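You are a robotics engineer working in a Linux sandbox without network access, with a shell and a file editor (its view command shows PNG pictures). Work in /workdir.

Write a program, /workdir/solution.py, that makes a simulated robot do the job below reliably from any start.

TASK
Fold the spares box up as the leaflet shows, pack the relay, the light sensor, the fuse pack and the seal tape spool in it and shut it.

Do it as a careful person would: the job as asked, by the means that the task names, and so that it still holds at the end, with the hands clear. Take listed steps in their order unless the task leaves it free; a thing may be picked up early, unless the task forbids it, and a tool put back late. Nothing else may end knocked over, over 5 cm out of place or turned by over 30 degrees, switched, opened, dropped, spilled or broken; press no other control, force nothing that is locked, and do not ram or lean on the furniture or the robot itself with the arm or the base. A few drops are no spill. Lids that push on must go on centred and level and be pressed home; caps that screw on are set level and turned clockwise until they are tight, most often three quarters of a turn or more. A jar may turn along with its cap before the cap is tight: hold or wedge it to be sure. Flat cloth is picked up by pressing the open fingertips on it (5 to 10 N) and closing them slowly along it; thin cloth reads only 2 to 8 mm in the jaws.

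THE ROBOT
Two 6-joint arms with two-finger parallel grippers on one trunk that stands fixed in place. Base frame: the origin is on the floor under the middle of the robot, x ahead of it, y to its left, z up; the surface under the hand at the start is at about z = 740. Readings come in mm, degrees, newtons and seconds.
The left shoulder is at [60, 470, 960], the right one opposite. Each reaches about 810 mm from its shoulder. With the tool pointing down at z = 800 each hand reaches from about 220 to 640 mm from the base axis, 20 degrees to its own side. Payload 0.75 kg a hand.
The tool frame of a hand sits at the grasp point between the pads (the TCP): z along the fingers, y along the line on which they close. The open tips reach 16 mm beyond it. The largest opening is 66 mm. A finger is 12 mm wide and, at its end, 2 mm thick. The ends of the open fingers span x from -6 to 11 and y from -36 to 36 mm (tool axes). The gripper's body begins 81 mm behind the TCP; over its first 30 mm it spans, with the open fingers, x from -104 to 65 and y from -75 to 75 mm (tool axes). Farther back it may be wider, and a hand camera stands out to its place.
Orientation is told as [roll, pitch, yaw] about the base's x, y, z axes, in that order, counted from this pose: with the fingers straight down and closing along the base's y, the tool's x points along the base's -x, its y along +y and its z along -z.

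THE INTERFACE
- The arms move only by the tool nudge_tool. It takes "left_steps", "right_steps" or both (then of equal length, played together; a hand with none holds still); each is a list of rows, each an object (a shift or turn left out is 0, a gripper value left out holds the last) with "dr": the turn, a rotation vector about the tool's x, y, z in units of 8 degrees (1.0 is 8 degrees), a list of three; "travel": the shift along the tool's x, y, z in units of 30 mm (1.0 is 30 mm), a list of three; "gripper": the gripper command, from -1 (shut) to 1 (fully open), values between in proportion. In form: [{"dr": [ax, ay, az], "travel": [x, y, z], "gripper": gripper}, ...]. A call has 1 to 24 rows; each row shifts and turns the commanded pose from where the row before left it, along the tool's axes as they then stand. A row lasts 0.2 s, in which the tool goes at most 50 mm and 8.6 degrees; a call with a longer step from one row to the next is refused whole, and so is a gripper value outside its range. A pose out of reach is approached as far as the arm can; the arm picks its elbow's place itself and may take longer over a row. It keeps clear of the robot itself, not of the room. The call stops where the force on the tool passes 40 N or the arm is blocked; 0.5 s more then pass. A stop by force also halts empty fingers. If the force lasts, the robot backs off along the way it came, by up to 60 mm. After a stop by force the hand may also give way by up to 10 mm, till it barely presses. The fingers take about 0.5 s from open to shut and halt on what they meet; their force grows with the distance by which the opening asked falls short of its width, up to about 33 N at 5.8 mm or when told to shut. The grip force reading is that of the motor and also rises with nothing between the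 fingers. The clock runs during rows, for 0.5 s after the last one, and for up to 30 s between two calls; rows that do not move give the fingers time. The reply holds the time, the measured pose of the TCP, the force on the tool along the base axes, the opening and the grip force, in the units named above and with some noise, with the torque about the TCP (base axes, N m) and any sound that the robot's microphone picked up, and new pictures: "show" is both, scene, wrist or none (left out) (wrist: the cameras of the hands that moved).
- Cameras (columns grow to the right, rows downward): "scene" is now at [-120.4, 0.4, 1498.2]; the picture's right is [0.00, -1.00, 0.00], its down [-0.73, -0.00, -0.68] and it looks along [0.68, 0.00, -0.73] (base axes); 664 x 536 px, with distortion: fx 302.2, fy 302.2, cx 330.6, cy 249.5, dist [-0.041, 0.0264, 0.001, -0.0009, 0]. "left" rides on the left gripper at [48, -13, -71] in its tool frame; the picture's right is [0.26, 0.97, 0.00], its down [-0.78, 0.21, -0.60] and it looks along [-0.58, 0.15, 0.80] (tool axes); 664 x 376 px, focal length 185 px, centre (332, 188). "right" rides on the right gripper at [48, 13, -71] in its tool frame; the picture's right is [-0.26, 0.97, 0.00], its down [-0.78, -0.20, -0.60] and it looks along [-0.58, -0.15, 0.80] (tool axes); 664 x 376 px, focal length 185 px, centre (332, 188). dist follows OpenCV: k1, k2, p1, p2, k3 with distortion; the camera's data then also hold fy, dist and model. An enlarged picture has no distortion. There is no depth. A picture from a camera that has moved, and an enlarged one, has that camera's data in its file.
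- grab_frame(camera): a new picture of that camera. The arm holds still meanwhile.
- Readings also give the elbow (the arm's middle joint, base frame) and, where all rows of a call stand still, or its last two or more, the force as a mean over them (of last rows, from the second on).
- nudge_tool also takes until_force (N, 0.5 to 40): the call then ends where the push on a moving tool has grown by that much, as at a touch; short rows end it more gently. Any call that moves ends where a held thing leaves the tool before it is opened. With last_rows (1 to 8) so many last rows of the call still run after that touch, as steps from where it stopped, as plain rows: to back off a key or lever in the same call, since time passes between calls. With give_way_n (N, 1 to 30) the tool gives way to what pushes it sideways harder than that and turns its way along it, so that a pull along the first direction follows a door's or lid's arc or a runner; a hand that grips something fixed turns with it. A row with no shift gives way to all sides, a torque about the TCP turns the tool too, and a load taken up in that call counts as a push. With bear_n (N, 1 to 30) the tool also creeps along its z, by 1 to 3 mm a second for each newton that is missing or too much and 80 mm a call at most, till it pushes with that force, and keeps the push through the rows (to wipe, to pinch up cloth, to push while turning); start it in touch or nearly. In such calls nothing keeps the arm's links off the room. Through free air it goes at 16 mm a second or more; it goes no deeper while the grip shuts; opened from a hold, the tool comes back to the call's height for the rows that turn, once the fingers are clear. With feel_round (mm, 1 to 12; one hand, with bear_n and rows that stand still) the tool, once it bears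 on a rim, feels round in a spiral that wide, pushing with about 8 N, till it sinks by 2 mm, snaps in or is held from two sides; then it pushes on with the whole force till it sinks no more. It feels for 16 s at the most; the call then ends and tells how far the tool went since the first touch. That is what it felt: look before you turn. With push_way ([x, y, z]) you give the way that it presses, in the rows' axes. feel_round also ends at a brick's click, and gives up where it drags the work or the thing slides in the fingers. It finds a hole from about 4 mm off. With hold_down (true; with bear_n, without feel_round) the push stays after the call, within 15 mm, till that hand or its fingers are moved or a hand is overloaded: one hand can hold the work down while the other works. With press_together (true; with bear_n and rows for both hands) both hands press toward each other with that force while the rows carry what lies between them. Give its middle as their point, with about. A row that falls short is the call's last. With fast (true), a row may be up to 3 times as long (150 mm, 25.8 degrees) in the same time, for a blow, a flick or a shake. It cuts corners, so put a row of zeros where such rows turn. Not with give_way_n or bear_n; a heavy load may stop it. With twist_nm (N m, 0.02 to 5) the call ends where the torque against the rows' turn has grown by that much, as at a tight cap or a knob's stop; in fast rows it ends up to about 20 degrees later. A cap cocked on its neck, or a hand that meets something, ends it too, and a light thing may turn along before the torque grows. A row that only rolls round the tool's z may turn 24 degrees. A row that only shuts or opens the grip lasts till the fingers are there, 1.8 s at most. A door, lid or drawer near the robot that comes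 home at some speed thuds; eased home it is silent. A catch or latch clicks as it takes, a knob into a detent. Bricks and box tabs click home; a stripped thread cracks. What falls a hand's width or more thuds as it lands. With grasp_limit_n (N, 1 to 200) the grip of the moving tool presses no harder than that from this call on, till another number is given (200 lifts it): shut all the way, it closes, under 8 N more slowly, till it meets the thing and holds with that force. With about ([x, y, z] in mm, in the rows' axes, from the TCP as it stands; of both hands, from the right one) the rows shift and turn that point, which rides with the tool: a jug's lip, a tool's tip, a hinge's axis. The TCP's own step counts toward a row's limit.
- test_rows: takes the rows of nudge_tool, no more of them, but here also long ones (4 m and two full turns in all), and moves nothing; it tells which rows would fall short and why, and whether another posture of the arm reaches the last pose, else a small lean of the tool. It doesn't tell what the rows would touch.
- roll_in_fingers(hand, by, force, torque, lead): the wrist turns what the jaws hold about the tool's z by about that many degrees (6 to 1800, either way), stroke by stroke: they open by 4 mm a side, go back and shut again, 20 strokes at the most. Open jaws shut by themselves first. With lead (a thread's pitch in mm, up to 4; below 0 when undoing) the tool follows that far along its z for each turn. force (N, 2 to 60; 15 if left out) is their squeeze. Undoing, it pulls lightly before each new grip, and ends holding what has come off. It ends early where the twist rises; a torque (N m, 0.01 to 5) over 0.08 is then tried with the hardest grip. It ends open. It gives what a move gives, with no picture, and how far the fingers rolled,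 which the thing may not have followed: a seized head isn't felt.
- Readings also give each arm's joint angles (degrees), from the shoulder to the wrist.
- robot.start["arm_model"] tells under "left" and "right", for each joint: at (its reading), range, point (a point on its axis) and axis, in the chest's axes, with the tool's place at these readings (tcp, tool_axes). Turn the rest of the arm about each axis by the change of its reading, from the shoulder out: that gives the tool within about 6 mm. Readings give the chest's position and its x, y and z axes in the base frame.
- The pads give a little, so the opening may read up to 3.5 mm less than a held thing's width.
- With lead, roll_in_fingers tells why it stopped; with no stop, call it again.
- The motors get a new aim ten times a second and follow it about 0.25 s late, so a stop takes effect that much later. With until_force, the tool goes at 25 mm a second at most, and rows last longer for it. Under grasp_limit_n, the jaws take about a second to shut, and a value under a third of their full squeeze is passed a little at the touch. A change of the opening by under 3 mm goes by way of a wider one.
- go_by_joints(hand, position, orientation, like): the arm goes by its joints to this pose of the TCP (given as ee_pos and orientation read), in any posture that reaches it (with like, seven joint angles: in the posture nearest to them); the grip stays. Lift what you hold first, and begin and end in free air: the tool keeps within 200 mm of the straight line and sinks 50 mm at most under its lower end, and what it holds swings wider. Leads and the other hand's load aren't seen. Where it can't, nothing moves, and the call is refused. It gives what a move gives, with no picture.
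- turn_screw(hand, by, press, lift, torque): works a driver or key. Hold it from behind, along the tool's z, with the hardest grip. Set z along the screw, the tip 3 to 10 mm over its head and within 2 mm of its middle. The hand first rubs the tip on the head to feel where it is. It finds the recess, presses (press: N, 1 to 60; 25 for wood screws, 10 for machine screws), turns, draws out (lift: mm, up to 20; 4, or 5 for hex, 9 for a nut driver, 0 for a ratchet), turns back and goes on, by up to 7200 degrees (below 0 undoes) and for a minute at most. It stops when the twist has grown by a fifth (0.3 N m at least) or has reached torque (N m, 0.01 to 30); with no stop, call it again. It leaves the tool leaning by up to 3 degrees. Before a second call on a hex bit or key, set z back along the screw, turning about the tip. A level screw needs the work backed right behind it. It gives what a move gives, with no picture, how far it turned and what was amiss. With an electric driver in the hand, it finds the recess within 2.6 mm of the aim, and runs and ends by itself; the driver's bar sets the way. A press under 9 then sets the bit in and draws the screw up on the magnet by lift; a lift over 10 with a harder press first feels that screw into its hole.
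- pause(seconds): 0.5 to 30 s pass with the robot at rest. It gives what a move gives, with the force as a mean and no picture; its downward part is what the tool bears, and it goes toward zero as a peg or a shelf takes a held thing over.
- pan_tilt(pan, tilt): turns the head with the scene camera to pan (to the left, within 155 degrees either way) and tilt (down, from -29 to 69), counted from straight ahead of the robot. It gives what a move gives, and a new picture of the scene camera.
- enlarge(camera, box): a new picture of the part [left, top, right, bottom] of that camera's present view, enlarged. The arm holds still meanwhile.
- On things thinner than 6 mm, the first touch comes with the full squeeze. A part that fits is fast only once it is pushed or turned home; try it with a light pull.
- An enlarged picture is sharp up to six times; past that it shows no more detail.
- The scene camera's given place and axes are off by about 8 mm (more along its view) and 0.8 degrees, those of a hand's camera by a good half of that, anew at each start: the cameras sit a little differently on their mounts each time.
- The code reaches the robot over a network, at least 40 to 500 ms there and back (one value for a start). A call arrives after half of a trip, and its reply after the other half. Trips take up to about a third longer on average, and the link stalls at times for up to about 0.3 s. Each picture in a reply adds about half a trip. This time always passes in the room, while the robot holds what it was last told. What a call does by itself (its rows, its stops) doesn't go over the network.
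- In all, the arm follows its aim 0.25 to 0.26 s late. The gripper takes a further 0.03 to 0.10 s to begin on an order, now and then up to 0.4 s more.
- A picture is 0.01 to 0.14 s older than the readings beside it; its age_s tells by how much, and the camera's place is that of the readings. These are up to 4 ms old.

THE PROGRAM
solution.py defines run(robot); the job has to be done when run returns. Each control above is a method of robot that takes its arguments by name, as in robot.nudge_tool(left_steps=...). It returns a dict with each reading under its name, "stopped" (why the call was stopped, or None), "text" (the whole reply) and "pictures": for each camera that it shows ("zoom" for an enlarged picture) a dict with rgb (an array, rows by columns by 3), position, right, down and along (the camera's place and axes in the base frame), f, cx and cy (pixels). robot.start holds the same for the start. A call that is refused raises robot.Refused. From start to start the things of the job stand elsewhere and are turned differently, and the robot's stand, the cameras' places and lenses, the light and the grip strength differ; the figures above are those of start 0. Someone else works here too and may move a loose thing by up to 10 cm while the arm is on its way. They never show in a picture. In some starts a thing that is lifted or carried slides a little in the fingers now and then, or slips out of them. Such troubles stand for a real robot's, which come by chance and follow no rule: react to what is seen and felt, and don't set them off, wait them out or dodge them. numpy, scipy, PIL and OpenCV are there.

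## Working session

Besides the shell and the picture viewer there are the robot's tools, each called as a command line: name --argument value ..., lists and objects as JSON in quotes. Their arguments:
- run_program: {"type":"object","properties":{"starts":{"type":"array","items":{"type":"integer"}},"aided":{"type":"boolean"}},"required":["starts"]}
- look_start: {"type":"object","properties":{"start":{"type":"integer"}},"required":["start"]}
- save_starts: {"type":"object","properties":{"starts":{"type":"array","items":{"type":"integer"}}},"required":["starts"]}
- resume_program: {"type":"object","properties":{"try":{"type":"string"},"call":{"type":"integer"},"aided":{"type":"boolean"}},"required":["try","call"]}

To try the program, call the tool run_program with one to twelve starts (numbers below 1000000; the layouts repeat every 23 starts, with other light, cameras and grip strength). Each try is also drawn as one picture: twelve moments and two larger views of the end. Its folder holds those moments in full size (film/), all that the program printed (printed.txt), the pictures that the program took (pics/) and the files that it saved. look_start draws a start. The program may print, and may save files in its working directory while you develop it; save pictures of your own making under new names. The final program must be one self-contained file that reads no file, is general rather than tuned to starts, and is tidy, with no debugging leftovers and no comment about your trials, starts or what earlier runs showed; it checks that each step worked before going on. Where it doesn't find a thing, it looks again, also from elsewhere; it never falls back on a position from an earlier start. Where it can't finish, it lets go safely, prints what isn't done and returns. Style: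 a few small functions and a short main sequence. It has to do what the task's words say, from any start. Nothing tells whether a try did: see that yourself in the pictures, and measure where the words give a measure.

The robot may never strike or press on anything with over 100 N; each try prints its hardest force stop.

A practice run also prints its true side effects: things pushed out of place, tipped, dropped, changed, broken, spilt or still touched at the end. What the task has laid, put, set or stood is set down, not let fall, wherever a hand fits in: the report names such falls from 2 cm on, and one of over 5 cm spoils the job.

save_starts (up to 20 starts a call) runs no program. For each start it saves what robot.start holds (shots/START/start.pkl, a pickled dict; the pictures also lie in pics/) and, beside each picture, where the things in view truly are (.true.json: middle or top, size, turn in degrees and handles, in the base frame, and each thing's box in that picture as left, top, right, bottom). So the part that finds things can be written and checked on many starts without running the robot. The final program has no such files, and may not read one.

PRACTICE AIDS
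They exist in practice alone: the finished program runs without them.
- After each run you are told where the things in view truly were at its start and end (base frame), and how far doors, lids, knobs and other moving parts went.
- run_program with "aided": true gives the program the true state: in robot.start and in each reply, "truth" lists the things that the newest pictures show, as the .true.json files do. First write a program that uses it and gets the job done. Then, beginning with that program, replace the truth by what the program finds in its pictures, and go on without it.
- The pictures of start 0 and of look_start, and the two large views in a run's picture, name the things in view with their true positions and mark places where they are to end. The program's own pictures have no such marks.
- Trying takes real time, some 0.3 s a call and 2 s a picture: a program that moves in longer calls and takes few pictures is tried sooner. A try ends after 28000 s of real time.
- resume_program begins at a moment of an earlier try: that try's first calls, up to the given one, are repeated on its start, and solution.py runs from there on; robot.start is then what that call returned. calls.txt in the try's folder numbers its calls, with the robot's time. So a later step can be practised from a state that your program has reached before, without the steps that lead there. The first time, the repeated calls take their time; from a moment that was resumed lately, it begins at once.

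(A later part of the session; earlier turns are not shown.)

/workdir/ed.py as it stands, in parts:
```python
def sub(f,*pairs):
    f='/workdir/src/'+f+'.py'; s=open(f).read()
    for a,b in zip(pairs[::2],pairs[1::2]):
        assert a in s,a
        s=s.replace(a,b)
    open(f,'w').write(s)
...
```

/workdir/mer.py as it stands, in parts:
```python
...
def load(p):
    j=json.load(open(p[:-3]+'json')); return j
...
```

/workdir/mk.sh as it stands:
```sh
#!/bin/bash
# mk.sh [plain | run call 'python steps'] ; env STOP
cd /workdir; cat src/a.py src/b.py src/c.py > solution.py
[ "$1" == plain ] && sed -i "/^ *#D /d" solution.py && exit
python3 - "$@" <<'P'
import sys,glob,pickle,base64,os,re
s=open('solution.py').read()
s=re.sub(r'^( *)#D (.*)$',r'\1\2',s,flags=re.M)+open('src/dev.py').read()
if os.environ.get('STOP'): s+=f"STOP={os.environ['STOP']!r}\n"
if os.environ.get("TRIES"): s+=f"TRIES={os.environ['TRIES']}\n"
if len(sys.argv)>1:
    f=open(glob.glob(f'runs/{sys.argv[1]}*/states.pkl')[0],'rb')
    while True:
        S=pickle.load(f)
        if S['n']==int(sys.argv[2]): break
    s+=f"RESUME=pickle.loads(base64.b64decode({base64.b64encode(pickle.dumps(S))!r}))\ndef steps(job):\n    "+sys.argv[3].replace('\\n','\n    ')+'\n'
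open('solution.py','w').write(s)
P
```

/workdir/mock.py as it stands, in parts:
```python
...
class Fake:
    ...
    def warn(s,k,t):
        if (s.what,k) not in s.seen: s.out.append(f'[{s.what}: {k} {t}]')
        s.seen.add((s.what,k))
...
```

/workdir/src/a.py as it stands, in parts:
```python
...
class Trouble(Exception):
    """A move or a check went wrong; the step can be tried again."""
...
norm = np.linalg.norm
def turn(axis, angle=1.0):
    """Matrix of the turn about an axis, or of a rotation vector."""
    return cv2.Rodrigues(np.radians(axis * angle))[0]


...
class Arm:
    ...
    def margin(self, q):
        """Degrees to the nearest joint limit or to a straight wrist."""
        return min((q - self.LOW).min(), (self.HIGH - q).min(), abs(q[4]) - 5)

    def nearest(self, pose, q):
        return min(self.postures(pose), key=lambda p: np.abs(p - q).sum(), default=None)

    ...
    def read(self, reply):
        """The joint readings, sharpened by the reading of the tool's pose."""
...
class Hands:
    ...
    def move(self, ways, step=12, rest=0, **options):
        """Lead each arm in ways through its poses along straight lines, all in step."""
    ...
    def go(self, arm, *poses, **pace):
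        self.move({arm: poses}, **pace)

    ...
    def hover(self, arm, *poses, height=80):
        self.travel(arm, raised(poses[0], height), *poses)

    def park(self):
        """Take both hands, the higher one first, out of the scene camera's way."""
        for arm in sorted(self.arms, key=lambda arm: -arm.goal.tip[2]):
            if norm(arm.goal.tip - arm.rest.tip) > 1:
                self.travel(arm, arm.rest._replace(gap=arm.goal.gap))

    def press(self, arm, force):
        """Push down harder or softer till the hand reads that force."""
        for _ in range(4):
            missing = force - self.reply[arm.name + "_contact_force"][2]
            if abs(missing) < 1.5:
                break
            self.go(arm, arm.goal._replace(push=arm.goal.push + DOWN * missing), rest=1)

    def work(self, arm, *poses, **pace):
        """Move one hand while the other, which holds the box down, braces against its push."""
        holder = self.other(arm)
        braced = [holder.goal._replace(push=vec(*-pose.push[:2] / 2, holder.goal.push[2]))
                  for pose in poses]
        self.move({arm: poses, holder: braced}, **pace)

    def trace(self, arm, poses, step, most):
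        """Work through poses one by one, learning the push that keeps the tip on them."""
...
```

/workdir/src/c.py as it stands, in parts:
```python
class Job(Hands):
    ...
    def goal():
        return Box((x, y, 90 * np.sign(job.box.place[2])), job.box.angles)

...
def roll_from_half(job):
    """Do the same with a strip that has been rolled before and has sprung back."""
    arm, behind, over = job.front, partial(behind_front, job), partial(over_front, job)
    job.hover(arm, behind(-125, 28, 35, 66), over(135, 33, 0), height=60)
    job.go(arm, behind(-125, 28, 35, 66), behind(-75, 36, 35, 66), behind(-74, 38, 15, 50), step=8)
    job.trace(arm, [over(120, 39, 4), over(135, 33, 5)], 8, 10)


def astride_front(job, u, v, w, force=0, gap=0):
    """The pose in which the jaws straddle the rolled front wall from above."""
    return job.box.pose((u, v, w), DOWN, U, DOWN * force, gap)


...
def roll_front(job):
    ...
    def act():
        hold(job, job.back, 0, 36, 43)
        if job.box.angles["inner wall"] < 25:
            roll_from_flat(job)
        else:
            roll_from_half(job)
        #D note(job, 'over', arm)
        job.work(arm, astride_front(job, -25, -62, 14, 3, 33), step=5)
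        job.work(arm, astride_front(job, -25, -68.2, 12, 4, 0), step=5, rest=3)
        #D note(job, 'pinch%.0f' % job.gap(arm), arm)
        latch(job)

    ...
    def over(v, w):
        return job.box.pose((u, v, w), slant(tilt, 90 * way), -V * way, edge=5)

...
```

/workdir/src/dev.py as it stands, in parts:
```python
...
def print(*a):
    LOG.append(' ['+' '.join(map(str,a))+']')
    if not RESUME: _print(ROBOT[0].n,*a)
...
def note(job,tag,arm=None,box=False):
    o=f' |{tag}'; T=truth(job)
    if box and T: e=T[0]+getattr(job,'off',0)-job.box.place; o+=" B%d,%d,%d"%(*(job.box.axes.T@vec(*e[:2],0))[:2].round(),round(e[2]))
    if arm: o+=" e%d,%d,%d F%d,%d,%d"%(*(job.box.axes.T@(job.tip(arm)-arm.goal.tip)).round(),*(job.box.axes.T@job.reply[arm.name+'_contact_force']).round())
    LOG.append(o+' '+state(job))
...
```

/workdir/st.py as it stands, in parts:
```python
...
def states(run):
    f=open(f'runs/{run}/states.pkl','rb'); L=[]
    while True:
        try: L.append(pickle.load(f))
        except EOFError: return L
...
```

```bash
cd /workdir && ls runs | tail -12; grep -h "locking" runs/083_start78*/log.txt runs/083_start83*/log.txt; echo; grep -h "locking" runs/08[12]*/log.txt | cut -c1-260; echo; sed -n 255,300p runs/083_start78*/calls.txt | cut -c1-200
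```

```text
082_start80
082_start87
082_start95
083_start78
083_start81
083_start82
083_start83
083_start84
083_start85
084_start78
085_start78
086_start78
257 locking front wall: |over e-1,-1,-2 F-3,4,3 fbe:96 ffe:90 fs:90 fw:88 iw:43 nfe:90 ns:91 wt:97 [locking the front wall: stopped in row 6 (right hand): the force on the tool passed its limit at 40 N] ERR[-2. 0.4 0.5] iw?51/27 fw:51 iw:27 wt:54 [locking the front wall: not yet] ERR[-2.6 0.2 0.6] |over e-5,-2,5 F3,1,14 fw:80 iw:107 wt:21 [locking the front wall: stopped in row 6 (left hand): the held thing left the tool; the commanded pose is now the measured one] ERR[-2.1 1.1 0.5] iw?52/57 fw:51 iw:57 wt:49 [locking the front wall: not yet] ERR[-2.1 1. 0.5] |over e-3,-6,2 F3,-2,17 fw:74 iw:97 wt:26 |pinch30 e15,10,-7 F-1,7,0 fs:92 fw:86 iw:107 wt:37 |loose30.7/7 e3,-3,-6 F-2,2,0 |top e2,2,-4 F1,6,35 |open e1,2,-4 F3,5,34 fw:79 iw:81 wt:46 ERR[-2.4 0.8 0.8] iw?52/62 moved19 fw:51 iw:62 wt:49 [locking the front wall: not yet]
257 locking front wall: |over e-2,-3,-2 F-2,4,2 fbe:94 ffe:90 fs:90 fw:88 iw:43 nfe:90 ns:90 wt:96 [locking the front wall: stopped in row 6 (right hand): the force on the tool passed its limit at 40 N] wt?46/53 iw?46/28 fw:50 iw:28 wt:53 [locking the front wall: not yet] |over e-4,-2,5 F1,2,15 fw:79 iw:110 wt:17 [locking the front wall: stopped in row 6 (left hand): the held thing left the tool; the commanded pose is now the measured one] wt?49/42 iw?49/58 fw:50 iw:58 ns:88 wt:42 [locking the front wall: not yet] |over e-2,-6,-6 F-2,1,2 fw:87 iw:91 wt:60 |pinch21 e7,5,-8 F-5,8,0 fw:90 iw:126 wt:34 |loose20.9/6 e3,-2,-8 F-3,2,0 iw:128 wt:32 |top e4,2,-8 F1,5,30 |open e3,3,-8 F0,2,31 iw:114 ns:90 wt:45 wt?53/42 iw?53/76 moved12 fw:51 iw:76 wt:42 [locking the front wall: not yet]
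321 sliding box: |over e-2,-6,-7 F0,1,2 fw:88 iw:100 wt:54 |pinch8 e3,0,-5 F-5,6,0 fw:90 iw:118 wt:61 |loose8.6/7 e3,-3,-5 F-1,1,0 heard: click, click [locking the front wall: stopped in row 9 (right hand): the force on the tool passed its limit at 40 N] wt?89/83 iw?89/96 moved6 iw:96 wt:83

248 locking front wall: ERR[-1.9 -1.2 2.1] ERR[-1.3 -0.6 1.8] |over e-2,-2,0 F-1,1,6 ffe:90 fw:88 iw:44 nfe:91 ns:91 wt:92 |pinch17 e7,4,-3 F3,1,4 iw:92 wt:76 |loose9.0/7 e3,-1,-3 F1,0,0 fw:90 iw:109 wt:71 heard: click, click |top e1,0,1 F-1,1,36 bw:-1 iw:86 w
234 locking front wall: |over e-3,-2,0 F0,2,3 fbe:97 ffe:89 fs:88 fw:87 iw:58 nfe:91 wt:80 |pinch16 e6,3,-2 F3,0,4 fs:90 fw:90 iw:95 wt:75 |loose8.5/18 e1,-2,-2 F-1,2,1 iw:110 wt:70 heard: click, click |top e1,-1,1 F2,3,34 iw:90 wt:90 tilt1 |open e1,-1,1 F1,1,
252 locking front wall: |over e-2,-2,1 F-1,3,4 fbe:96 ffe:90 fw:88 iw:37 nfe:90 ns:91 wt:97 |pinch8 e5,0,0 F3,-1,4 fw:90 iw:110 wt:71 |loose8.9/8 e4,-1,0 F1,-1,0 heard: click, click |top e-1,-2,0 F-1,-1,36 iw:88 wt:92 tilt1 |open e-1,-3,0 F0,-2,34 iw:86 tilt1 
243 locking front wall: |over e-3,-2,1 F1,0,5 fbe:96 ffe:89 fs:89 fw:87 iw:48 nfe:89 wt:88 |pinch8 e5,0,0 F2,-1,6 fw:90 iw:110 wt:70 |loose8.8/8 e2,-1,0 F1,0,-1 heard: click, click |top e0,-1,0 F-1,0,36 iw:89 wt:91 tilt1 |open e0,-1,0 F-1,0,36 iw:85 wt:94 tilt
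247 locking front wall: |over e-2,-1,-1 F1,1,4 fbe:96 ffe:89 fs:90 fw:88 iw:46 nfe:90 ns:90 wt:90 |pinch8 e4,1,0 F0,3,1 fw:90 iw:110 wt:70 |loose8.5/19 e1,-3,0 F-1,1,0 heard: click, click |top e0,0,1 F1,5,33 iw:98 wt:82 tilt1 |open e0,0,0 F0,3,34 iw:85 wt:95 t
238 locking front wall: |over e-2,-2,-2 F0,2,3 fbe:95 ffe:90 fs:90 fw:88 iw:41 nfe:90 wt:97 |pinch16 e6,3,-1 F1,1,4 iw:92 wt:77 |loose8.8/7 e3,-2,0 F1,0,-1 fw:90 iw:110 wt:70 heard: click, click |top e2,-1,0 F1,3,34 iw:90 wt:91 tilt1 |open e2,-2,0 F0,0,35 iw:8
250 locking front wall: |over e-3,-2,2 F1,1,4 fbe:97 ffe:89 fw:87 iw:44 nfe:90 ns:90 wt:90 |pinch17 e7,4,0 F1,0,2 fw:89 iw:90 wt:78 |loose8.4/16 e3,0,0 F0,1,0 iw:110 wt:70 heard: click, click |top e0,-1,4 F0,3,36 iw:96 wt:84 tilt1 |open e0,-1,3 F1,1,34 iw:87 w
242 locking front wall: |over e-2,-1,2 F2,-1,5 fbe:97 ffe:89 fs:89 fw:88 iw:39 nfe:91 wt:92 |pinch17 e6,3,-1 F1,-1,3 iw:91 wt:77 |loose8.3/23 e4,-1,-1 F0,0,0 fw:90 iw:111 wt:69 heard: click, click |top e1,0,0 F2,3,33 iw:100 wt:81 tilt1 |open e1,1,0 F0,2,33 iw:
238 locking front wall: |over e-3,-2,1 F0,1,4 fbe:97 ffe:89 fs:89 fw:88 iw:48 nfe:90 ns:90 wt:87 |pinch8 e6,-1,-3 F2,0,1 fw:90 iw:110 wt:71 |loose8.8/8 e3,-3,-3 F1,-1,1 heard: click, click |top e1,-1,1 F1,3,35 iw:89 wt:91 tilt1 |open e1,-1,1 F1,3,36 iw:85 wt:9
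260 locking front wall: |over e-3,-2,-1 F-1,2,3 fbe:97 ffe:89 fw:87 iw:51 nfe:90 ns:90 wt:87 |pinch18 e5,3,-2 F1,2,3 fw:89 iw:90 wt:78 |loose8.4/19 e3,0,-1 F2,0,0 iw:110 wt:70 heard: click, click |top e0,-1,2 F1,3,34 iw:91 wt:90 |open e0,-1,1 F0,3,34 iw:88 wt:
244 locking front wall: |over e-2,-2,2 F1,0,4 fbe:96 ffe:89 fs:89 fw:87 iw:48 nfe:90 wt:88 |pinch17 e5,4,0 F0,1,5 fw:89 iw:89 wt:79 |loose8.4/18 e2,0,0 F-1,1,1 iw:110 wt:70 heard: click, click |top e1,-1,-1 F0,2,34 iw:95 wt:86 tilt1 |open e1,-1,-2 F1,1,35 iw:8
236 locking front wall: |over e-2,-1,0 F0,3,3 fbe:96 fs:90 fw:88 iw:41 nfe:90 wt:97 |pinch18 e7,6,0 F1,3,0 iw:87 wt:80 |loose9.3/7 e1,-3,0 F0,0,0 fw:90 iw:109 wt:71 |top e3,3,-10 F0,2,30 |open e2,3,-10 F-1,3,31 wt?90/70 iw?90/108 moved9 li:-0 [locking the fron
240 locking front wall: |over e-2,-1,1 F-1,2,6 ffe:90 fs:90 fw:88 iw:37 nfe:90 wt:97 |pinch18 e7,4,-1 F0,3,3 iw:89 wt:79 |loose8.8/9 e2,-3,-1 F1,0,-1 fw:90 iw:109 wt:71 heard: click, click |top e0,0,0 F-1,1,33 iw:92 wt:89 |open e0,0,0 F-1,1,34 iw:88 wt:91 move
244 locking front wall: |over e-2,0,2 F0,2,6 fbe:96 fs:92 fw:88 iw:39 ns:92 wt:92 |pinch8 e7,1,-1 F2,-1,0 fw:90 iw:110 wt:70 |loose8.5/21 e4,-1,0 F1,0,1 heard: click, click |top e0,-1,2 F0,2,35 iw:98 wt:82 tilt1 |open e1,-2,1 F0,1,36 iw:85 wt:95 tilt1 wt?89/94
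238 locking front wall: |over e-2,-1,-1 F-2,4,3 fbe:98 fs:90 fw:89 iw:39 ns:90 wt:98 |pinch8 e6,0,-1 F2,-1,5 ffe:90 iw:111 nfe:90 wt:69 |loose8.9/7 e4,1,0 F-1,2,1 heard: click, click |top e1,-3,1 F1,2,34 iw:89 wt:91 tilt1 |open e1,-3,0 F0,1,34 iw:86 wt:93 tilt
239 locking front wall: |over e-3,-2,-2 F-1,2,3 fbe:98 ffe:90 fs:90 fw:90 iw:32 nfe:90 wt:96 |pinch20 e5,4,0 F1,2,3 fw:89 iw:78 wt:86 |loose14.4/8 e4,1,0 F0,2,0 iw:99 wt:73 |top e0,-3,3 F1,1,35 |open e0,-3,3 F0,1,35 iw:97 wt:75 wt?89/75 iw?89/95 [locking the f
248 locking front wall: |over e-2,-1,0 F0,1,4 fbe:96 ffe:90 fw:88 iw:45 nfe:90 ns:90 wt:92 |pinch8 e6,0,-1 F3,0,1 fw:90 iw:109 wt:71 |loose8.7/8 e4,0,-1 F-2,3,3 heard: click, click |top e2,-2,2 F1,2,35 iw:90 wt:91 tilt1 |open e2,-2,2 F0,0,37 fs:90 iw:87 tilt1 
239 locking front wall: |over e-2,-2,0 F1,1,4 fbe:97 fs:90 fw:88 iw:41 nfe:91 wt:92 |pinch19 e7,4,-5 F0,1,2 iw:84 wt:82 |loose9.0/7 e2,-1,-4 F-2,3,1 fw:90 iw:109 wt:71 heard: click, click |top e3,-2,2 F1,2,35 iw:90 wt:90 |open e2,-2,1 F2,2,35 iw:88 ERR[-2.1 0.
239 locking front wall: |over e-3,-1,0 F-1,2,5 fbe:97 ffe:90 fs:90 fw:88 iw:46 nfe:90 wt:92 |pinch18 e8,3,-6 F-1,4,2 iw:91 wt:78 |loose8.9/7 e4,-4,-5 F0,1,-1 fw:90 iw:109 wt:71 heard: click, click |top e1,0,1 F1,3,33 iw:88 wt:92 tilt1 |open e1,0,1 F1,3,34 iw:8
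251 locking front wall:
237 locking front wall: |over e-1,-2,1 F1,1,4 fbe:97 ffe:90 fs:90 fw:88 iw:44 nfe:90 wt:92 |pinch8 e5,-1,-2 F1,0,2 fw:90 iw:109 wt:71 |loose8.9/8 e2,-2,-1 F0,1,0 heard: click, click |top e-1,-2,-1 F0,2,34 iw:90 wt:90 |open e-1,-2,-1 F1,1,34 iw:88 moved6
234 locking front wall: |over e-2,-1,1 F0,2,3 fbe:96 ffe:90 fs:90 fw:88 iw:39 wt:96 |pinch8 e6,1,-2 F2,0,3 fw:90 iw:110 wt:70 |loose8.4/22 e4,-1,-1 F0,0,1 heard: click, click |top e0,-1,0 F0,0,34 iw:97 wt:83 tilt1 |open e0,-1,-1 F-1,0,34 iw:85 wt:95 tilt1 wt?8
242 locking front wall: |over e-2,0,0 F1,2,6 fbe:98 ffe:90 fs:92 fw:88 iw:35 wt:98 |pinch18 e8,4,0 F1,2,4 iw:82 wt:83 |loose8.9/9 e2,-2,0 F0,0,0 fw:90 iw:110 wt:70 heard: click, click |top e0,0,1 F-1,1,34 iw:87 wt:94 tilt1 |open e0,0,1 F0,0,36 tilt1 ERR[-2. -0

255 535.1 s go_by_joints
256 537.4 s go_by_joints
257 537.8 s enlarge
258 542.5 s go_by_joints
259 544.4 s nudge_tool
260 544.8 s enlarge
261 547.3 s nudge_tool
262 549.4 s nudge_tool
263 550.9 s nudge_tool
264 552.2 s nudge_tool
265 552.6 s enlarge
266 555.6 s go_by_joints
267 558.1 s nudge_tool
268 560.6 s nudge_tool
269 562.0 s nudge_tool
270 563.7 s nudge_tool
271 565.4 s nudge_tool
272 566.7 s nudge_tool
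273 568.2 s nudge_tool
274 569.6 s nudge_tool
275 571.5 s nudge_tool
276 572.8 s nudge_tool
277 574.4 s nudge_tool
278 576.4 s nudge_tool
279 578.3 s nudge_tool
280 580.4 s nudge_tool
281 582.5 s nudge_tool
282 584.4 s go_by_joints
283 587.2 s go_by_joints
284 587.6 s enlarge
285 593.5 s go_by_joints
286 593.9 s enlarge
287 596.4 s nudge_tool
288 598.8 s nudge_tool
289 599.2 s enlarge
290 602.3 s go_by_joints
291 607.5 s nudge_tool
292 609.3 s nudge_tool
293 610.4 s nudge_tool
294 612.5 s nudge_tool
295 614.2 s nudge_tool
296 616.5 s nudge_tool
297 618.8 s nudge_tool
298 620.7 s go_by_joints
299 623.5 s go_by_joints
300 623.8 s enlarge
```

```bash
cd /workdir && cat hd.py; echo ------; cat mock.py; echo ------; cat mk2.sh; echo -----; cat runs/083_start81/printed.txt | head -30; grep -n "^203\|^18\|^22" runs/083_start81/log.txt | cut -c1-300; ls runs/083_start81
```

```text
import sys
s=open('mock.py').read().replace("if d.min()<5: s.warn('hands'","REC.setdefault((s.what,tuple(src.split(chr(10))[f.lineno-1].strip()[:60] for f in traceback.extract_stack() if f.filename=='<string>' and f.name not in('attempt','run','fold_tray','go','move','call','work','swing','travel','hover'))[-2:]),[]).append((d.min(),*map(int,np.unravel_index(d.argmin(),d.shape))))\n        if 0: s.warn('hands'")
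s=s.replace("src=''.join","REC={}\nsrc=''.join").replace("exec(src)","exec(compile(src,'<string>','exec'))")
exec(compile(s,'mock','exec'))
for k,v in REC.items():
    if min(v)[0]<25: print(k[0],'|',k[1][-1],'|',int(min(v)[0]),min(v)[1:])
------
import sys,pickle,traceback,copy,types
src=''.join(open(f'src/{k}.py').read() for k in 'abc'); exec(src)
np.set_printoptions(precision=0,suppress=True,linewidth=200)
Arm.GIVE=Arm.GIVE*0; Arm.lag=lambda s,q:np.zeros(6)
HASH=[0]
import atexit; atexit.register(lambda:sys.stdout.write(f'hash {HASH[0]:.3f}\n'))
EDGES=pickle.load(open('edges.pkl','rb')); import os; FLIP=int(os.environ.get('FLIP',0)); SIDE=int(os.environ.get('SIDE',0))
def body(a,q,gap):
    P,_,p,R=a.chain(q); g=gap/2
    S=[(5,s*(g+1),0,0) for s in(1,-1)]+[(x,s*(g+10),-51,10) for s in(1,-1) for x in(-8,14)]+[(0,y,-112,16) for y in(-59,-30,0,30,59)]+[(-83,0,-116,22),(-50,0,-135,15),(48,-13*a.side,-90,12),(0,0,-150,32),(0,0,-190,30)]
    S=np.array(S,float); C=p+S[:,:3]@R.T
    return np.r_[C,[P[3]+(P[2]-P[3])*t for t in(0,.2,.4)]],np.r_[S[:,3],35,30,30]
class Fake:
    class Refused(Exception): pass
    def __init__(s):
        s.A={'left':Arm('left',1),'right':Arm('right',-1)}; s.q={h:a.postures(a.rest)[0] for h,a in s.A.items()}; s.cmd={h:a.chain(s.q[h])[2:] for h,a in s.A.items()}
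        s.gap={h:66 for h in s.A}; s.t=0; s.seen=set(); s.start=s.rd(); s.what=''; s.out=[]; s.n=0
    def rd(s):
        r=dict(t=s.t,stopped=None,text='click',pictures={'scene':None})
        for h,a in s.A.items():
            p,R=a.chain(s.q[h])[2:]; r.update({h+'_ee_pos':p-R@a.TIP,h+'_orientation':Rotation.from_matrix(R@a.UPRIGHT).as_euler('xyz',degrees=True),h+'_joint angles':np.insert(s.q[h]*a.signs,2,0),h+'_contact_force':np.zeros(3),h+'_finger_gap':max(s.gap[h],20)})
        return r
    def warn(s,k,t):
        if (s.what,k) not in s.seen: s.out.append(f'[{s.what}: {k} {t}]')
        s.seen.add((s.what,k))
    def check(s):
        HASH[0]+=float(np.abs(s.q['left']).sum()*1.3+np.abs(s.q['right']).sum()+s.gap['left']+2*s.gap['right'])
        Bd={h:body(a,s.q[h],s.gap[h]) for h,a in s.A.items()}
        for h in s.A:
            C,r=Bd[h]
            if (C[2:,2]-r[2:]).min()<744: s.warn(h+' table',int((C[2:,2]-r[2:]).min()))
            m=(C[:,2]-r<835)&(C[:,0]-r<200)
            if m.any(): s.warn(h+' platform',C[m][0])
            dx=0 if E0<245 else E0-205
            m=(C[:,0]+r>618+dx+(C[:,2]-740)*.25)&(abs(C[:,1]-E1+460)-r<213)&(C[:,2]-r<1040)
            if m.any(): s.warn(h+' far',C[m][0])
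            for nm,lo,hi in(('cab',(440+dx,E1+90,0),(2000,2000,972)),('handle',(478+dx,E1+33,866),(900,E1+90,894))):
                d=np.linalg.norm(C-np.clip(C,lo,hi),axis=1)-r
                if d.min()<5: s.warn(nm,(int(d.min()),int(d.argmin()),[src.split(chr(10))[f.lineno-1].strip()[:30] for f in traceback.extract_stack() if f.filename=='<string>'][-4:-2]))
        d=np.linalg.norm(Bd['left'][0][:,None]-Bd['right'][0],axis=2)-Bd['left'][1][:,None]-Bd['right'][1]
        if d.min()<5: s.warn('hands',(int(d.min()),*map(int,np.unravel_index(d.argmin(),d.shape)),[f.line[:40] if f.line else src.split(chr(10))[f.lineno-1].strip()[:40] for f in traceback.extract_stack() if f.filename=='<string>'][-5:-2]))
    def nudge_tool(s,**k):
        rows={h:k[h+'_steps'] for h in s.A if h+'_steps' in k}; s.n+=1
        for i in range(len(next(iter(rows.values())))):
            for h in rows:
                a=s.A[h]; w=rows[h][i]; p,R=s.cmd[h]; tr=vec(*w.get('travel',(0,0,0)))*30; dr=vec(*w.get('dr',(0,0,0)))*8
                if norm(tr)>50 or norm(dr)>8.6: s.warn('row',(tr,dr))
                Q=R@turn(dr); s.cmd[h]=(p-R@a.TIP+R@tr+Q@a.TIP,Q); q=a.nearest(Pose(*s.cmd[h]),s.q[h])
                if q is None: s.warn('reach',s.cmd[h][0])
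                else: s.q[h]=q
                if 'gripper' in w: s.gap[h]=33*(w['gripper']+1)
            s.t+=.2; s.check()
        s.t+=.8; return s.rd()
    def go_by_joints(s,hand,position,orientation,like):
        a=s.A[hand]; R=Rotation.from_euler('xyz',orientation,degrees=True).as_matrix()@a.UPRIGHT; s.cmd[hand]=(vec(*position)+R@a.TIP,R); q0=s.q[hand]; q=a.nearest(Pose(*s.cmd[hand]),np.delete(like,2)*a.signs); s.n+=1
        Z=[a.chain(q0+(q-q0)*t)[2][2] for t in np.linspace(0,1,21)]
        if min(Z)<min(Z[0],Z[-1],815)-5: s.warn('dip',[int(z-740) for z in (Z[0],min(Z),Z[-1])])
        for t in np.linspace(0,1,9): s.q[hand]=q0+(q-q0)*t; s.check()
        s.t+=4; return s.rd()
    def pause(s,seconds): s.t+=seconds; return s.rd()
class View:
    def __init__(s,*a): pass
    def find(s,spare,near=None): return vec(*LAY[spare.name])
misplacement=lambda *a:(0,0); Job.look=lambda s,*a:0; look_at_lid=lambda j:1; Job.overview=lambda s:View(); Job.wrist=lambda s,a:(View(),0,0); Job.press=lambda *a:0
def attempt(s,what,act,done,tries=0,placed=True):
    if placed and s.station: slide(s)
    s.robot.what=what; s.clicks=1
    try: act(); s.park()
    except Trouble as e:
        s.robot.out.append(f'[FAIL {what}: {e} {[src.split(chr(10))[t.lineno-1].strip()[:50] for t in traceback.extract_tb(e.__traceback__) if t.filename=="<string>"][:2]}]'); s.let_go(); s.park()
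    for n in PANELS:
        if what.endswith(n) and 'rais' not in what: s.box.angles[n]=90
_cr=crease
def crease(job,f):
    if 0: job.robot.out.append(f'{f.panel[0]}{"F" if f.arm is job.front else "K"}{f.lean}/{f.spot[:2]}:{room_for(job,f):.0f}@{job.box.place[:2]}')
    _cr(job,f)
def calibrate(job):
    x,y,a=LAY['spares box']; job.box=Box((x,y,wrap(a+90))); job.table_edge,job.table_side=E0,E1; job.robot.what='cal'
    k=[len(list(survey(job,a))) for a in job.arms]
    if min(k)<7: job.robot.out.append(str(k))
_cg=choose_grasp
def choose_grasp(*a):
    g=_cg(*a)
    if g[4] or g[0]<5: a[0].robot.out.append(f'{a[1].name[:4]}{g[2]},{g[4]}r{g[0]:.0f}')
    return g
_drag=drag
def drag(job,place,way):
    _drag(job,place,way); job.robot.out.append(f'drag{place[:2]}{way[:2]}')
    for k,v in LAY.items():
        if norm(vec(*v)[:2]-place[:2])<1: LAY[k]=(v[0]+way[0],v[1]+way[1],v[2])
import builtins; out=print
for N in eval(sys.argv[1]):
    LAY=pickle.load(open('lay.pkl','rb'))[N]; E0,E1=EDGES[N]
    if SIDE: LAY={k:(v[0],v[1]+SIDE-E1,v[2]) for k,v in LAY.items()}; E1=SIDE
    if FLIP: LAY={k:(v[0],2*(E1-460)-v[1],180-v[2]) for k,v in LAY.items()}
    f=Fake(); builtins.print=lambda *a:0
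    run(f); out(N,E1,' '.join(dict.fromkeys(f.out)))
------
#!/bin/bash
cd /workdir; python3 mock.py "range(10)" > /tmp/m1 & python3 mock.py "range(10,20)" > /tmp/m2; wait; cat /tmp/m1 /tmp/m2 | cut -c1-420
-----
5 finding the blank: the scene camera does not make out the blank
7 finding the blank: not yet
11 finding the blank: the scene camera does not make out the blank
15 finding the blank: not yet
224 turning in the near back ear: stopped (right hand): the arm was blocked (hand on the other arm); the commanded pose is now the measured one
531 The box is folded, packed and shut.
531 calls 1182 s
7:182 turning in far front ear: ffe:97
8:203 turning in near back ear: [turning in the near back ear: stopped (right hand): the arm was blocked (hand on the other arm); the commanded pose is now the measured one] ffe:90 nbe:96
9:228 turning in far back ear: nfe:91
calls.txt
film
film.png
log.txt
looks.pkl
pics
printed.txt
solution.py
states.pkl
```

```bash
cd /workdir && sed -n 203,229p runs/083_start81/calls.txt | tr '\n' ';'; echo; cat > hd2.py <<'E'
# replay one step of a saved state in the mock and list hand-hand distances
import sys,pickle
s=open('mock.py').read().split("import builtins; out=print")[0]
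s=s.replace("if d.min()<5: s.warn('hands'","REC.append((s.n,round(d.min()),*map(int,np.unravel_index(d.argmin(),d.shape))))\n        if 0: s.warn('hands'").replace("src=''.join","REC=[]\nsrc=''.join")
exec(s)
f=open(f'runs/{sys.argv[1]}/states.pkl','rb')
while True:
    S=pickle.load(f)
    if S['n']==int(sys.argv[2]): break
E0,E1=S['job']['table_edge'],S['job']['table_side']
r=Fake(); job=Job(r); job.__dict__.update(S['job']); job.box=Box(*S['box']); job.station=None
print(job.box.place,[a['errors'][:6] for a in S['arms']])
g=r.go_by_joints
def gj(**k):
    q0=r.q[k['hand']].copy(); x=g(**k); print(r.n,k['hand'],q0,'->',r.q[k['hand']],[a.goal.tip for a in job.arms]); return x
r.go_by_joints=gj
exec(sys.argv[3])
import itertools
for n,v in itertools.groupby(REC,key=lambda x:x[0]):
    v=list(v); print(n,[x[1] for x in v][::max(1,len(v)//9)],min(v,key=lambda x:x[1])[1:])
E
python3 hd2.py 083_start81 203 "fold_ear(job,'near',1,-1)"
```

```text
203 430.5 s enlarge;204 435.6 s go_by_joints;205 437.7 s nudge_tool;206 438.1 s enlarge;207 440.7 s nudge_tool;208 442.6 s nudge_tool;209 443.1 s enlarge;210 448.5 s go_by_joints;211 450.3 s nudge_tool;212 452.1 s nudge_tool;213 455.6 s nudge_tool;214 457.5 s nudge_tool;215 459.0 s nudge_tool;216 460.4 s nudge_tool;217 461.8 s nudge_tool;218 462.9 s nudge_tool;219 464.0 s nudge_tool;220 468.9 s pause;221 471.5 s nudge_tool;222 473.4 s nudge_tool;223 475.7 s nudge_tool;224 478.8 s go_by_joints;225 480.5 s nudge_tool;226 483.3 s go_by_joints;227 485.8 s go_by_joints;228 486.3 s enlarge;229 492.5 s go_by_joints;
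[407.  18. -90.] [array([-2.,  0., -0.,  3.,  0.,  2.]), array([-0.,  0., -0.,  1.,  3.,  1.])]
1 left [-38.  -3.  84.   0.  98. -38.] -> [-41.  41.  78. -35.  44.  70.] [array([439.,  24., 819.]), array([ 330., -260., 1090.])]
5 right [38. -3. 84.  0. 98. 38.] -> [ 54.  21. 113.  27.  22. -62.] [array([439.,  24., 749.]), array([310., -67., 821.])]
18 right [  48.   29.   95.   29.   39. -152.] -> [38. -3. 84.  0. 98. 38.] [array([439.,  24., 829.]), array([ 330., -260., 1090.])]
19 left [-41.  40.  78. -34.  45.  69.] -> [-38.  -3.  84.   0.  98. -38.] [array([ 330.,  260., 1090.]), array([ 330., -260., 1090.])]
1 [370, 343, 323, 311, 296, 280, 269, 269, 274] (269, 11, 2)
2 [274, 274, 274, 274] (274, 11, 0)
3 [281, 289, 297, 305] (281, 11, 0)
4 [308, 310, 310, 310, 311] (308, 11, 0)
5 [311, 265, 226, 195, 167, 137, 118, 104, 103] (103, 11, 4)
6 [109, 109, 109, 109] (109, 11, 4)
7 [112, 116, 118, 116] (112, 11, 4)
8 [111, 107, 104, 104, 105, 102, 94, 87, 80, 73, 67, 62, 57] (57, 11, 6)
9 [53, 51, 49, 48, 49] (48, 11, 6)
10 [46, 43, 41] (41, 11, 6)
11 [33, 25] (25, 11, 6)
12 [25, 25] (25, 11, 6)
13 [32] (32, 11, 6)
14 [32] (32, 11, 6)
15 [26, 21, 27, 34, 42, 49, 54, 59] (21, 11, 6)
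16 [59, 61, 55, 51, 50] (50, 11, 5)
17 [50, 50, 50, 51, 56, 60, 59] (50, 11, 5)
18 [59, 53, 69, 89, 125, 159, 198, 239, 276] (53, 11, 6)
19 [276, 272, 275, 282, 296, 311, 324, 344, 370] (272, 11, 2)
hash 87997.616
```

```bash
cd /workdir && cat > solution.py <<'E'
def run(robot):
    print(robot.start["text"][:900])
    robot.enlarge(camera="scene", box=[200, 120, 480, 360])
E
```

```text
(no output)
```

resume_program --try "083_start81" --call 224 --aided true

```text
start 81: the program ran to its end; ended at 470 s after 1 calls; force stops 0; side effects: none; picture: runs/087_start81/film.png
truly, at the start (base frame, mm): spares box middle [407.0, 50.0, 741.0], turned -162.0 degrees; relay middle [303.0, 290.0, 750.0], turned 164.0 degrees; spares box inside top [407.0, 49.0, 743.0], turned -162.0 degrees; light sensor middle [389.0, 335.0, 749.0], turned -69.0 degrees; fuse pack middle [549.0, -311.0, 749.0], turned -9.0 degrees; seal tape spool middle [321.0, -372.0, 748.0], turned 14.0 degrees; spares box right back ear middle [332.0, -75.0, 741.0], turned to 0.0 degrees (shut 90.0, open 0.0); spares box right lid wing middle [371.0, -161.0, 741.0], turned to 0.0 degrees (shut 90.0, open 0.0); spares box back wall middle [437.0, -41.0, 741.0], turned to -0.0 degrees (shut 90.0, open 0.0); spares box lid middle [465.0, -126.0, 741.0], turned to -0.0 degrees (shut 90.0, open 0.0); spares box right side middle [302.0, 16.0, 741.0], turned to 0.0 degrees (shut 90.0, open 0.0); spares box lid flap middle [492.0, -208.0, 741.0], turned to 0.0 degrees (shut 90.0, open 0.0); spares box left lid wing middle [561.0, -98.0, 741.0], turned to 0.0 degrees (shut 90.0, open 0.0); spares box left back ear middle [541.0, -5.0, 741.0], turned to 0.0 degrees (shut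 90.0, open 0.0); spares box right front ear middle [271.0, 108.0, 741.0], turned to -0.0 degrees (shut 90.0, open 0.0); spares box front wall middle [377.0, 141.0, 741.0], turned to -0.0 degrees (shut 90.0, open 0.0)
truly, at the end (base frame, mm): spares box middle [414.0, 20.0, 741.0], turned -180.0 degrees; relay middle [303.0, 290.0, 750.0], turned 164.0 degrees; spares box inside top [414.0, 19.0, 743.0], turned -180.0 degrees; light sensor middle [389.0, 335.0, 749.0], turned -69.0 degrees; fuse pack middle [549.0, -311.0, 749.0], turned -9.0 degrees; seal tape spool middle [321.0, -372.0, 748.0], turned 14.0 degrees; spares box left front ear middle [475.0, 87.0, 769.0], turned to 93.6 degrees (shut 90.0, open 0.0); spares box left side middle [504.0, 21.0, 765.0], turned to 82.5 degrees (shut 90.0, open 0.0); spares box right front ear middle [354.0, 84.0, 768.0], turned to 98.5 degrees (shut 90.0, open 0.0); spares box front wall middle [414.0, 116.0, 742.0], turned to 0.0 degrees (shut 90.0, open 0.0); spares box right back ear middle [353.0, -45.0, 768.0], turned to 96.8 degrees (shut 90.0, open 0.0); spares box right side middle [326.0, 20.0, 766.0], turned to 84.4 degrees (shut 90.0, open 0.0); spares box left back ear middle [518.0, -71.0, 763.0], turned to -30.3 degrees (shut 90.0, open 0.0); spares box back wall middle [415.0, -76.0, 741.0], turned to 0.0 degrees (shut 90.0, open 0.0); spares box wall top middle [414.0, 143.0, 742.0], turned to -0.0 degrees (shut 90.0, open 0.0); spares box inner wall middle [413.0, 170.0, 742.0], turned to -0.0 degrees (shut 90.0, open 0.0)
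truly, parts that move: spares box right back ear turns from 90 (shut) to 0 (open) degrees: 0 at the start, -62.4 to 164.4 on the way, 96.8 at the end; spares box right lid wing turns from 90 (shut) to 0 (open) degrees: 0 at the start, 0 to 0 on the way, 0 at the end; spares box back wall turns from 90 (shut) to 0 (open) degrees: -0 at the start, -0.3 to 0.2 on the way, 0 at the end; spares box lid turns from 90 (shut) to 0 (open) degrees: -0 at the start, -0.1 to 0.1 on the way, 0 at the end; spares box right side turns from 90 (shut) to 0 (open) degrees: 0 at the start, 0 to 155.9 on the way, 84.4 at the end; spares box lid flap turns from 90 (shut) to 0 (open) degrees: 0 at the start, 0 to 0 on the way, -0 at the end; spares box left lid wing turns from 90 (shut) to 0 (open) degrees: 0 at the start, 0 to 0.1 on the way, 0.1 at the end; spares box left back ear turns from 90 (shut) to 0 (open) degrees: 0 at the start, -58.4 to 0.1 on the way, -30.3 at the end
t: 469.7
left_ee_pos: [452.4, 33.5, 855.7]
left_orientation: [-2.8, -34.9, -82.6]
left_contact_force: [0.6, -0.2, -0.4]
left_wrist_torque: [-0.05, 0.03, 0.04]
left_finger_gap: 0.2
left_finger_force: 22.8
left_joint angles: [39.7, 39.2, 0.0, 77.6, 37.3, 44.4, -66.6]
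left_elbow: [240.2, 317.1, 1155.2]
right_ee_pos: [336.6, -255.2, 1105.5]
right_orientation: [0.7, -2.4, 1.8]
right_contact_force: [0.5, -0.1, -0.6]
right_wrist_torque: [-0.02, 0.0, 0.04]
right_finger_gap: 49.5
right_finger_force: 0.1
right_joint angles: [38.3, -2.8, 0.0, 84.6, -0.9, 95.9, 36.4]
right_elbow: [94.7, -443.5, 1262.9]
chest position: [-0.2, -0.1, 960.0]
chest axes: [[1.0, 0.0, 0.0], [0.0, 1.0, 0.0], [0.0, 0.0, 1.0]]
head pan, tilt: [-8.0, 47.0]
```

```bash
cd /workdir && cp -r src src_083 && cat ed.py && python3 - <<'E'
from ed import *
sub('a','''        """Take both hands, the higher one first, out of the scene camera's way."""
''','''        """Take both hands, the higher one first, out of the scene camera's way."""
        if norm(self.arms[0].goal.tip - self.arms[1].goal.tip) < 200:
            self.part()
''')
sub('a','''    def park(self):
''','''    def part(self):
        """Draw the hands some way towards their resting places, so that each has room to turn."""
        ways = {}
        for arm in self.arms:
            way = arm.rest.tip - arm.goal.tip
            pose = arm.goal._replace(tip=arm.goal.tip + way * 60 / max(norm(way), 60))
            q = arm.nearest(pose, arm.joints)
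            if q is not None and arm.margin(q) > 2 and np.abs(q - arm.joints).max() < 40:
                ways[arm] = [pose]
        if ways:
            self.move(ways, step=20)

    def park(self):
''')
sub('c','''    job.go(arm, behind(-125, 28, 35, 66), behind(-75, 36, 35, 66), behind(-74, 38, 15, 50), step=8)
    job.trace(arm, [over(120, 39, 4), over(135, 33, 5)], 8, 10)
''','''    job.go(arm, behind(-125, 28, 42, 66), behind(-75, 36, 42, 66), step=8)
    job.work(arm, behind(-73, 38, 40, 46), behind(-73, 38, 20, 39), step=6)
    job.trace(arm, [over(105, 39, 6), over(120, 39, 7), over(135, 33, 5)], 8, 10)
''')
sub('c','job.hover(arm, behind(-125, 28, 35, 66), over','job.hover(arm, behind(-125, 28, 42, 66), over')
sub('c','''        #D note(job, 'over', arm)
        job.work(arm, astride_front(job, -25, -62, 14, 3, 33), step=5)
''','''        #D note(job, 'over', arm); note(job, 'H', job.back); inject(job, 0)
        job.press(job.back, 18)
        job.work(arm, astride_front(job, -25, -62, 14, 3, 33), step=5)
        #D note(job, 'H', job.back); inject(job, 1)
''')
E
cat >> src/dev.py <<'E'
INJECT=None
def inject(job,k):
    if INJECT and not hasattr(job,'injected') and int(job.robot.start['left_ee_pos'][0]*10)%2==k: job.injected=1; raise Trouble(f'inject{k}')
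E
sed -i 's|^if os.environ.get("TRIES")|if os.environ.get("INJECT"): s+="INJECT=1\\n"\nif os.environ.get("TRIES")|' mk.sh
cat > /tmp/half.py <<'E'
E
sed -e 's/if job.box.angles\["inner wall"\] < 25:/if 0:/' src/c.py > /tmp/c_half.py; cp src/c.py /tmp/c_ok.py; ./mk2.sh; cp /tmp/c_half.py src/c.py; echo; ./mk2.sh | grep -o "\[[^]]*locking[^]]*\]"; cp /tmp/c_ok.py src/c.py
```

```text
def sub(f,*pairs):
    f='/workdir/src/'+f+'.py'; s=open(f).read()
    for a,b in zip(pairs[::2],pairs[1::2]):
        assert a in s,a
        s=s.replace(a,b)
    open(f,'w').write(s)
def block(f,start,end,new):
    f='/workdir/src/'+f+'.py'; s=open(f).read(); a=s.index(start); b=s.index(end,a) if end else len(s)
    open(f,'w').write(s[:a]+new+s[b:])
0 424 
1 468 
2 474 
3 467 ligh25,0r0
4 475 
5 424 
6 366 
7 422 
8 470 
9 470 
hash 19330386.165
10 466 
11 468 [8, 6] ligh20,16r5
12 468 
13 474 
14 468 
15 466 
16 468 
17 520 fuse25,16r10
18 421 [9, 6]
19 414 
hash 19269513.885
```

```bash
cd /workdir && INJECT=1 STOP='locking' ./mk.sh && python3 -c "import solution" && tail -3 solution.py
```

```text
    if INJECT and not hasattr(job,'injected') and int(job.robot.start['left_ee_pos'][0]*10)%2==k: job.injected=1; raise Trouble(f'inject{k}')
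STOP='locking'
INJECT=1
```

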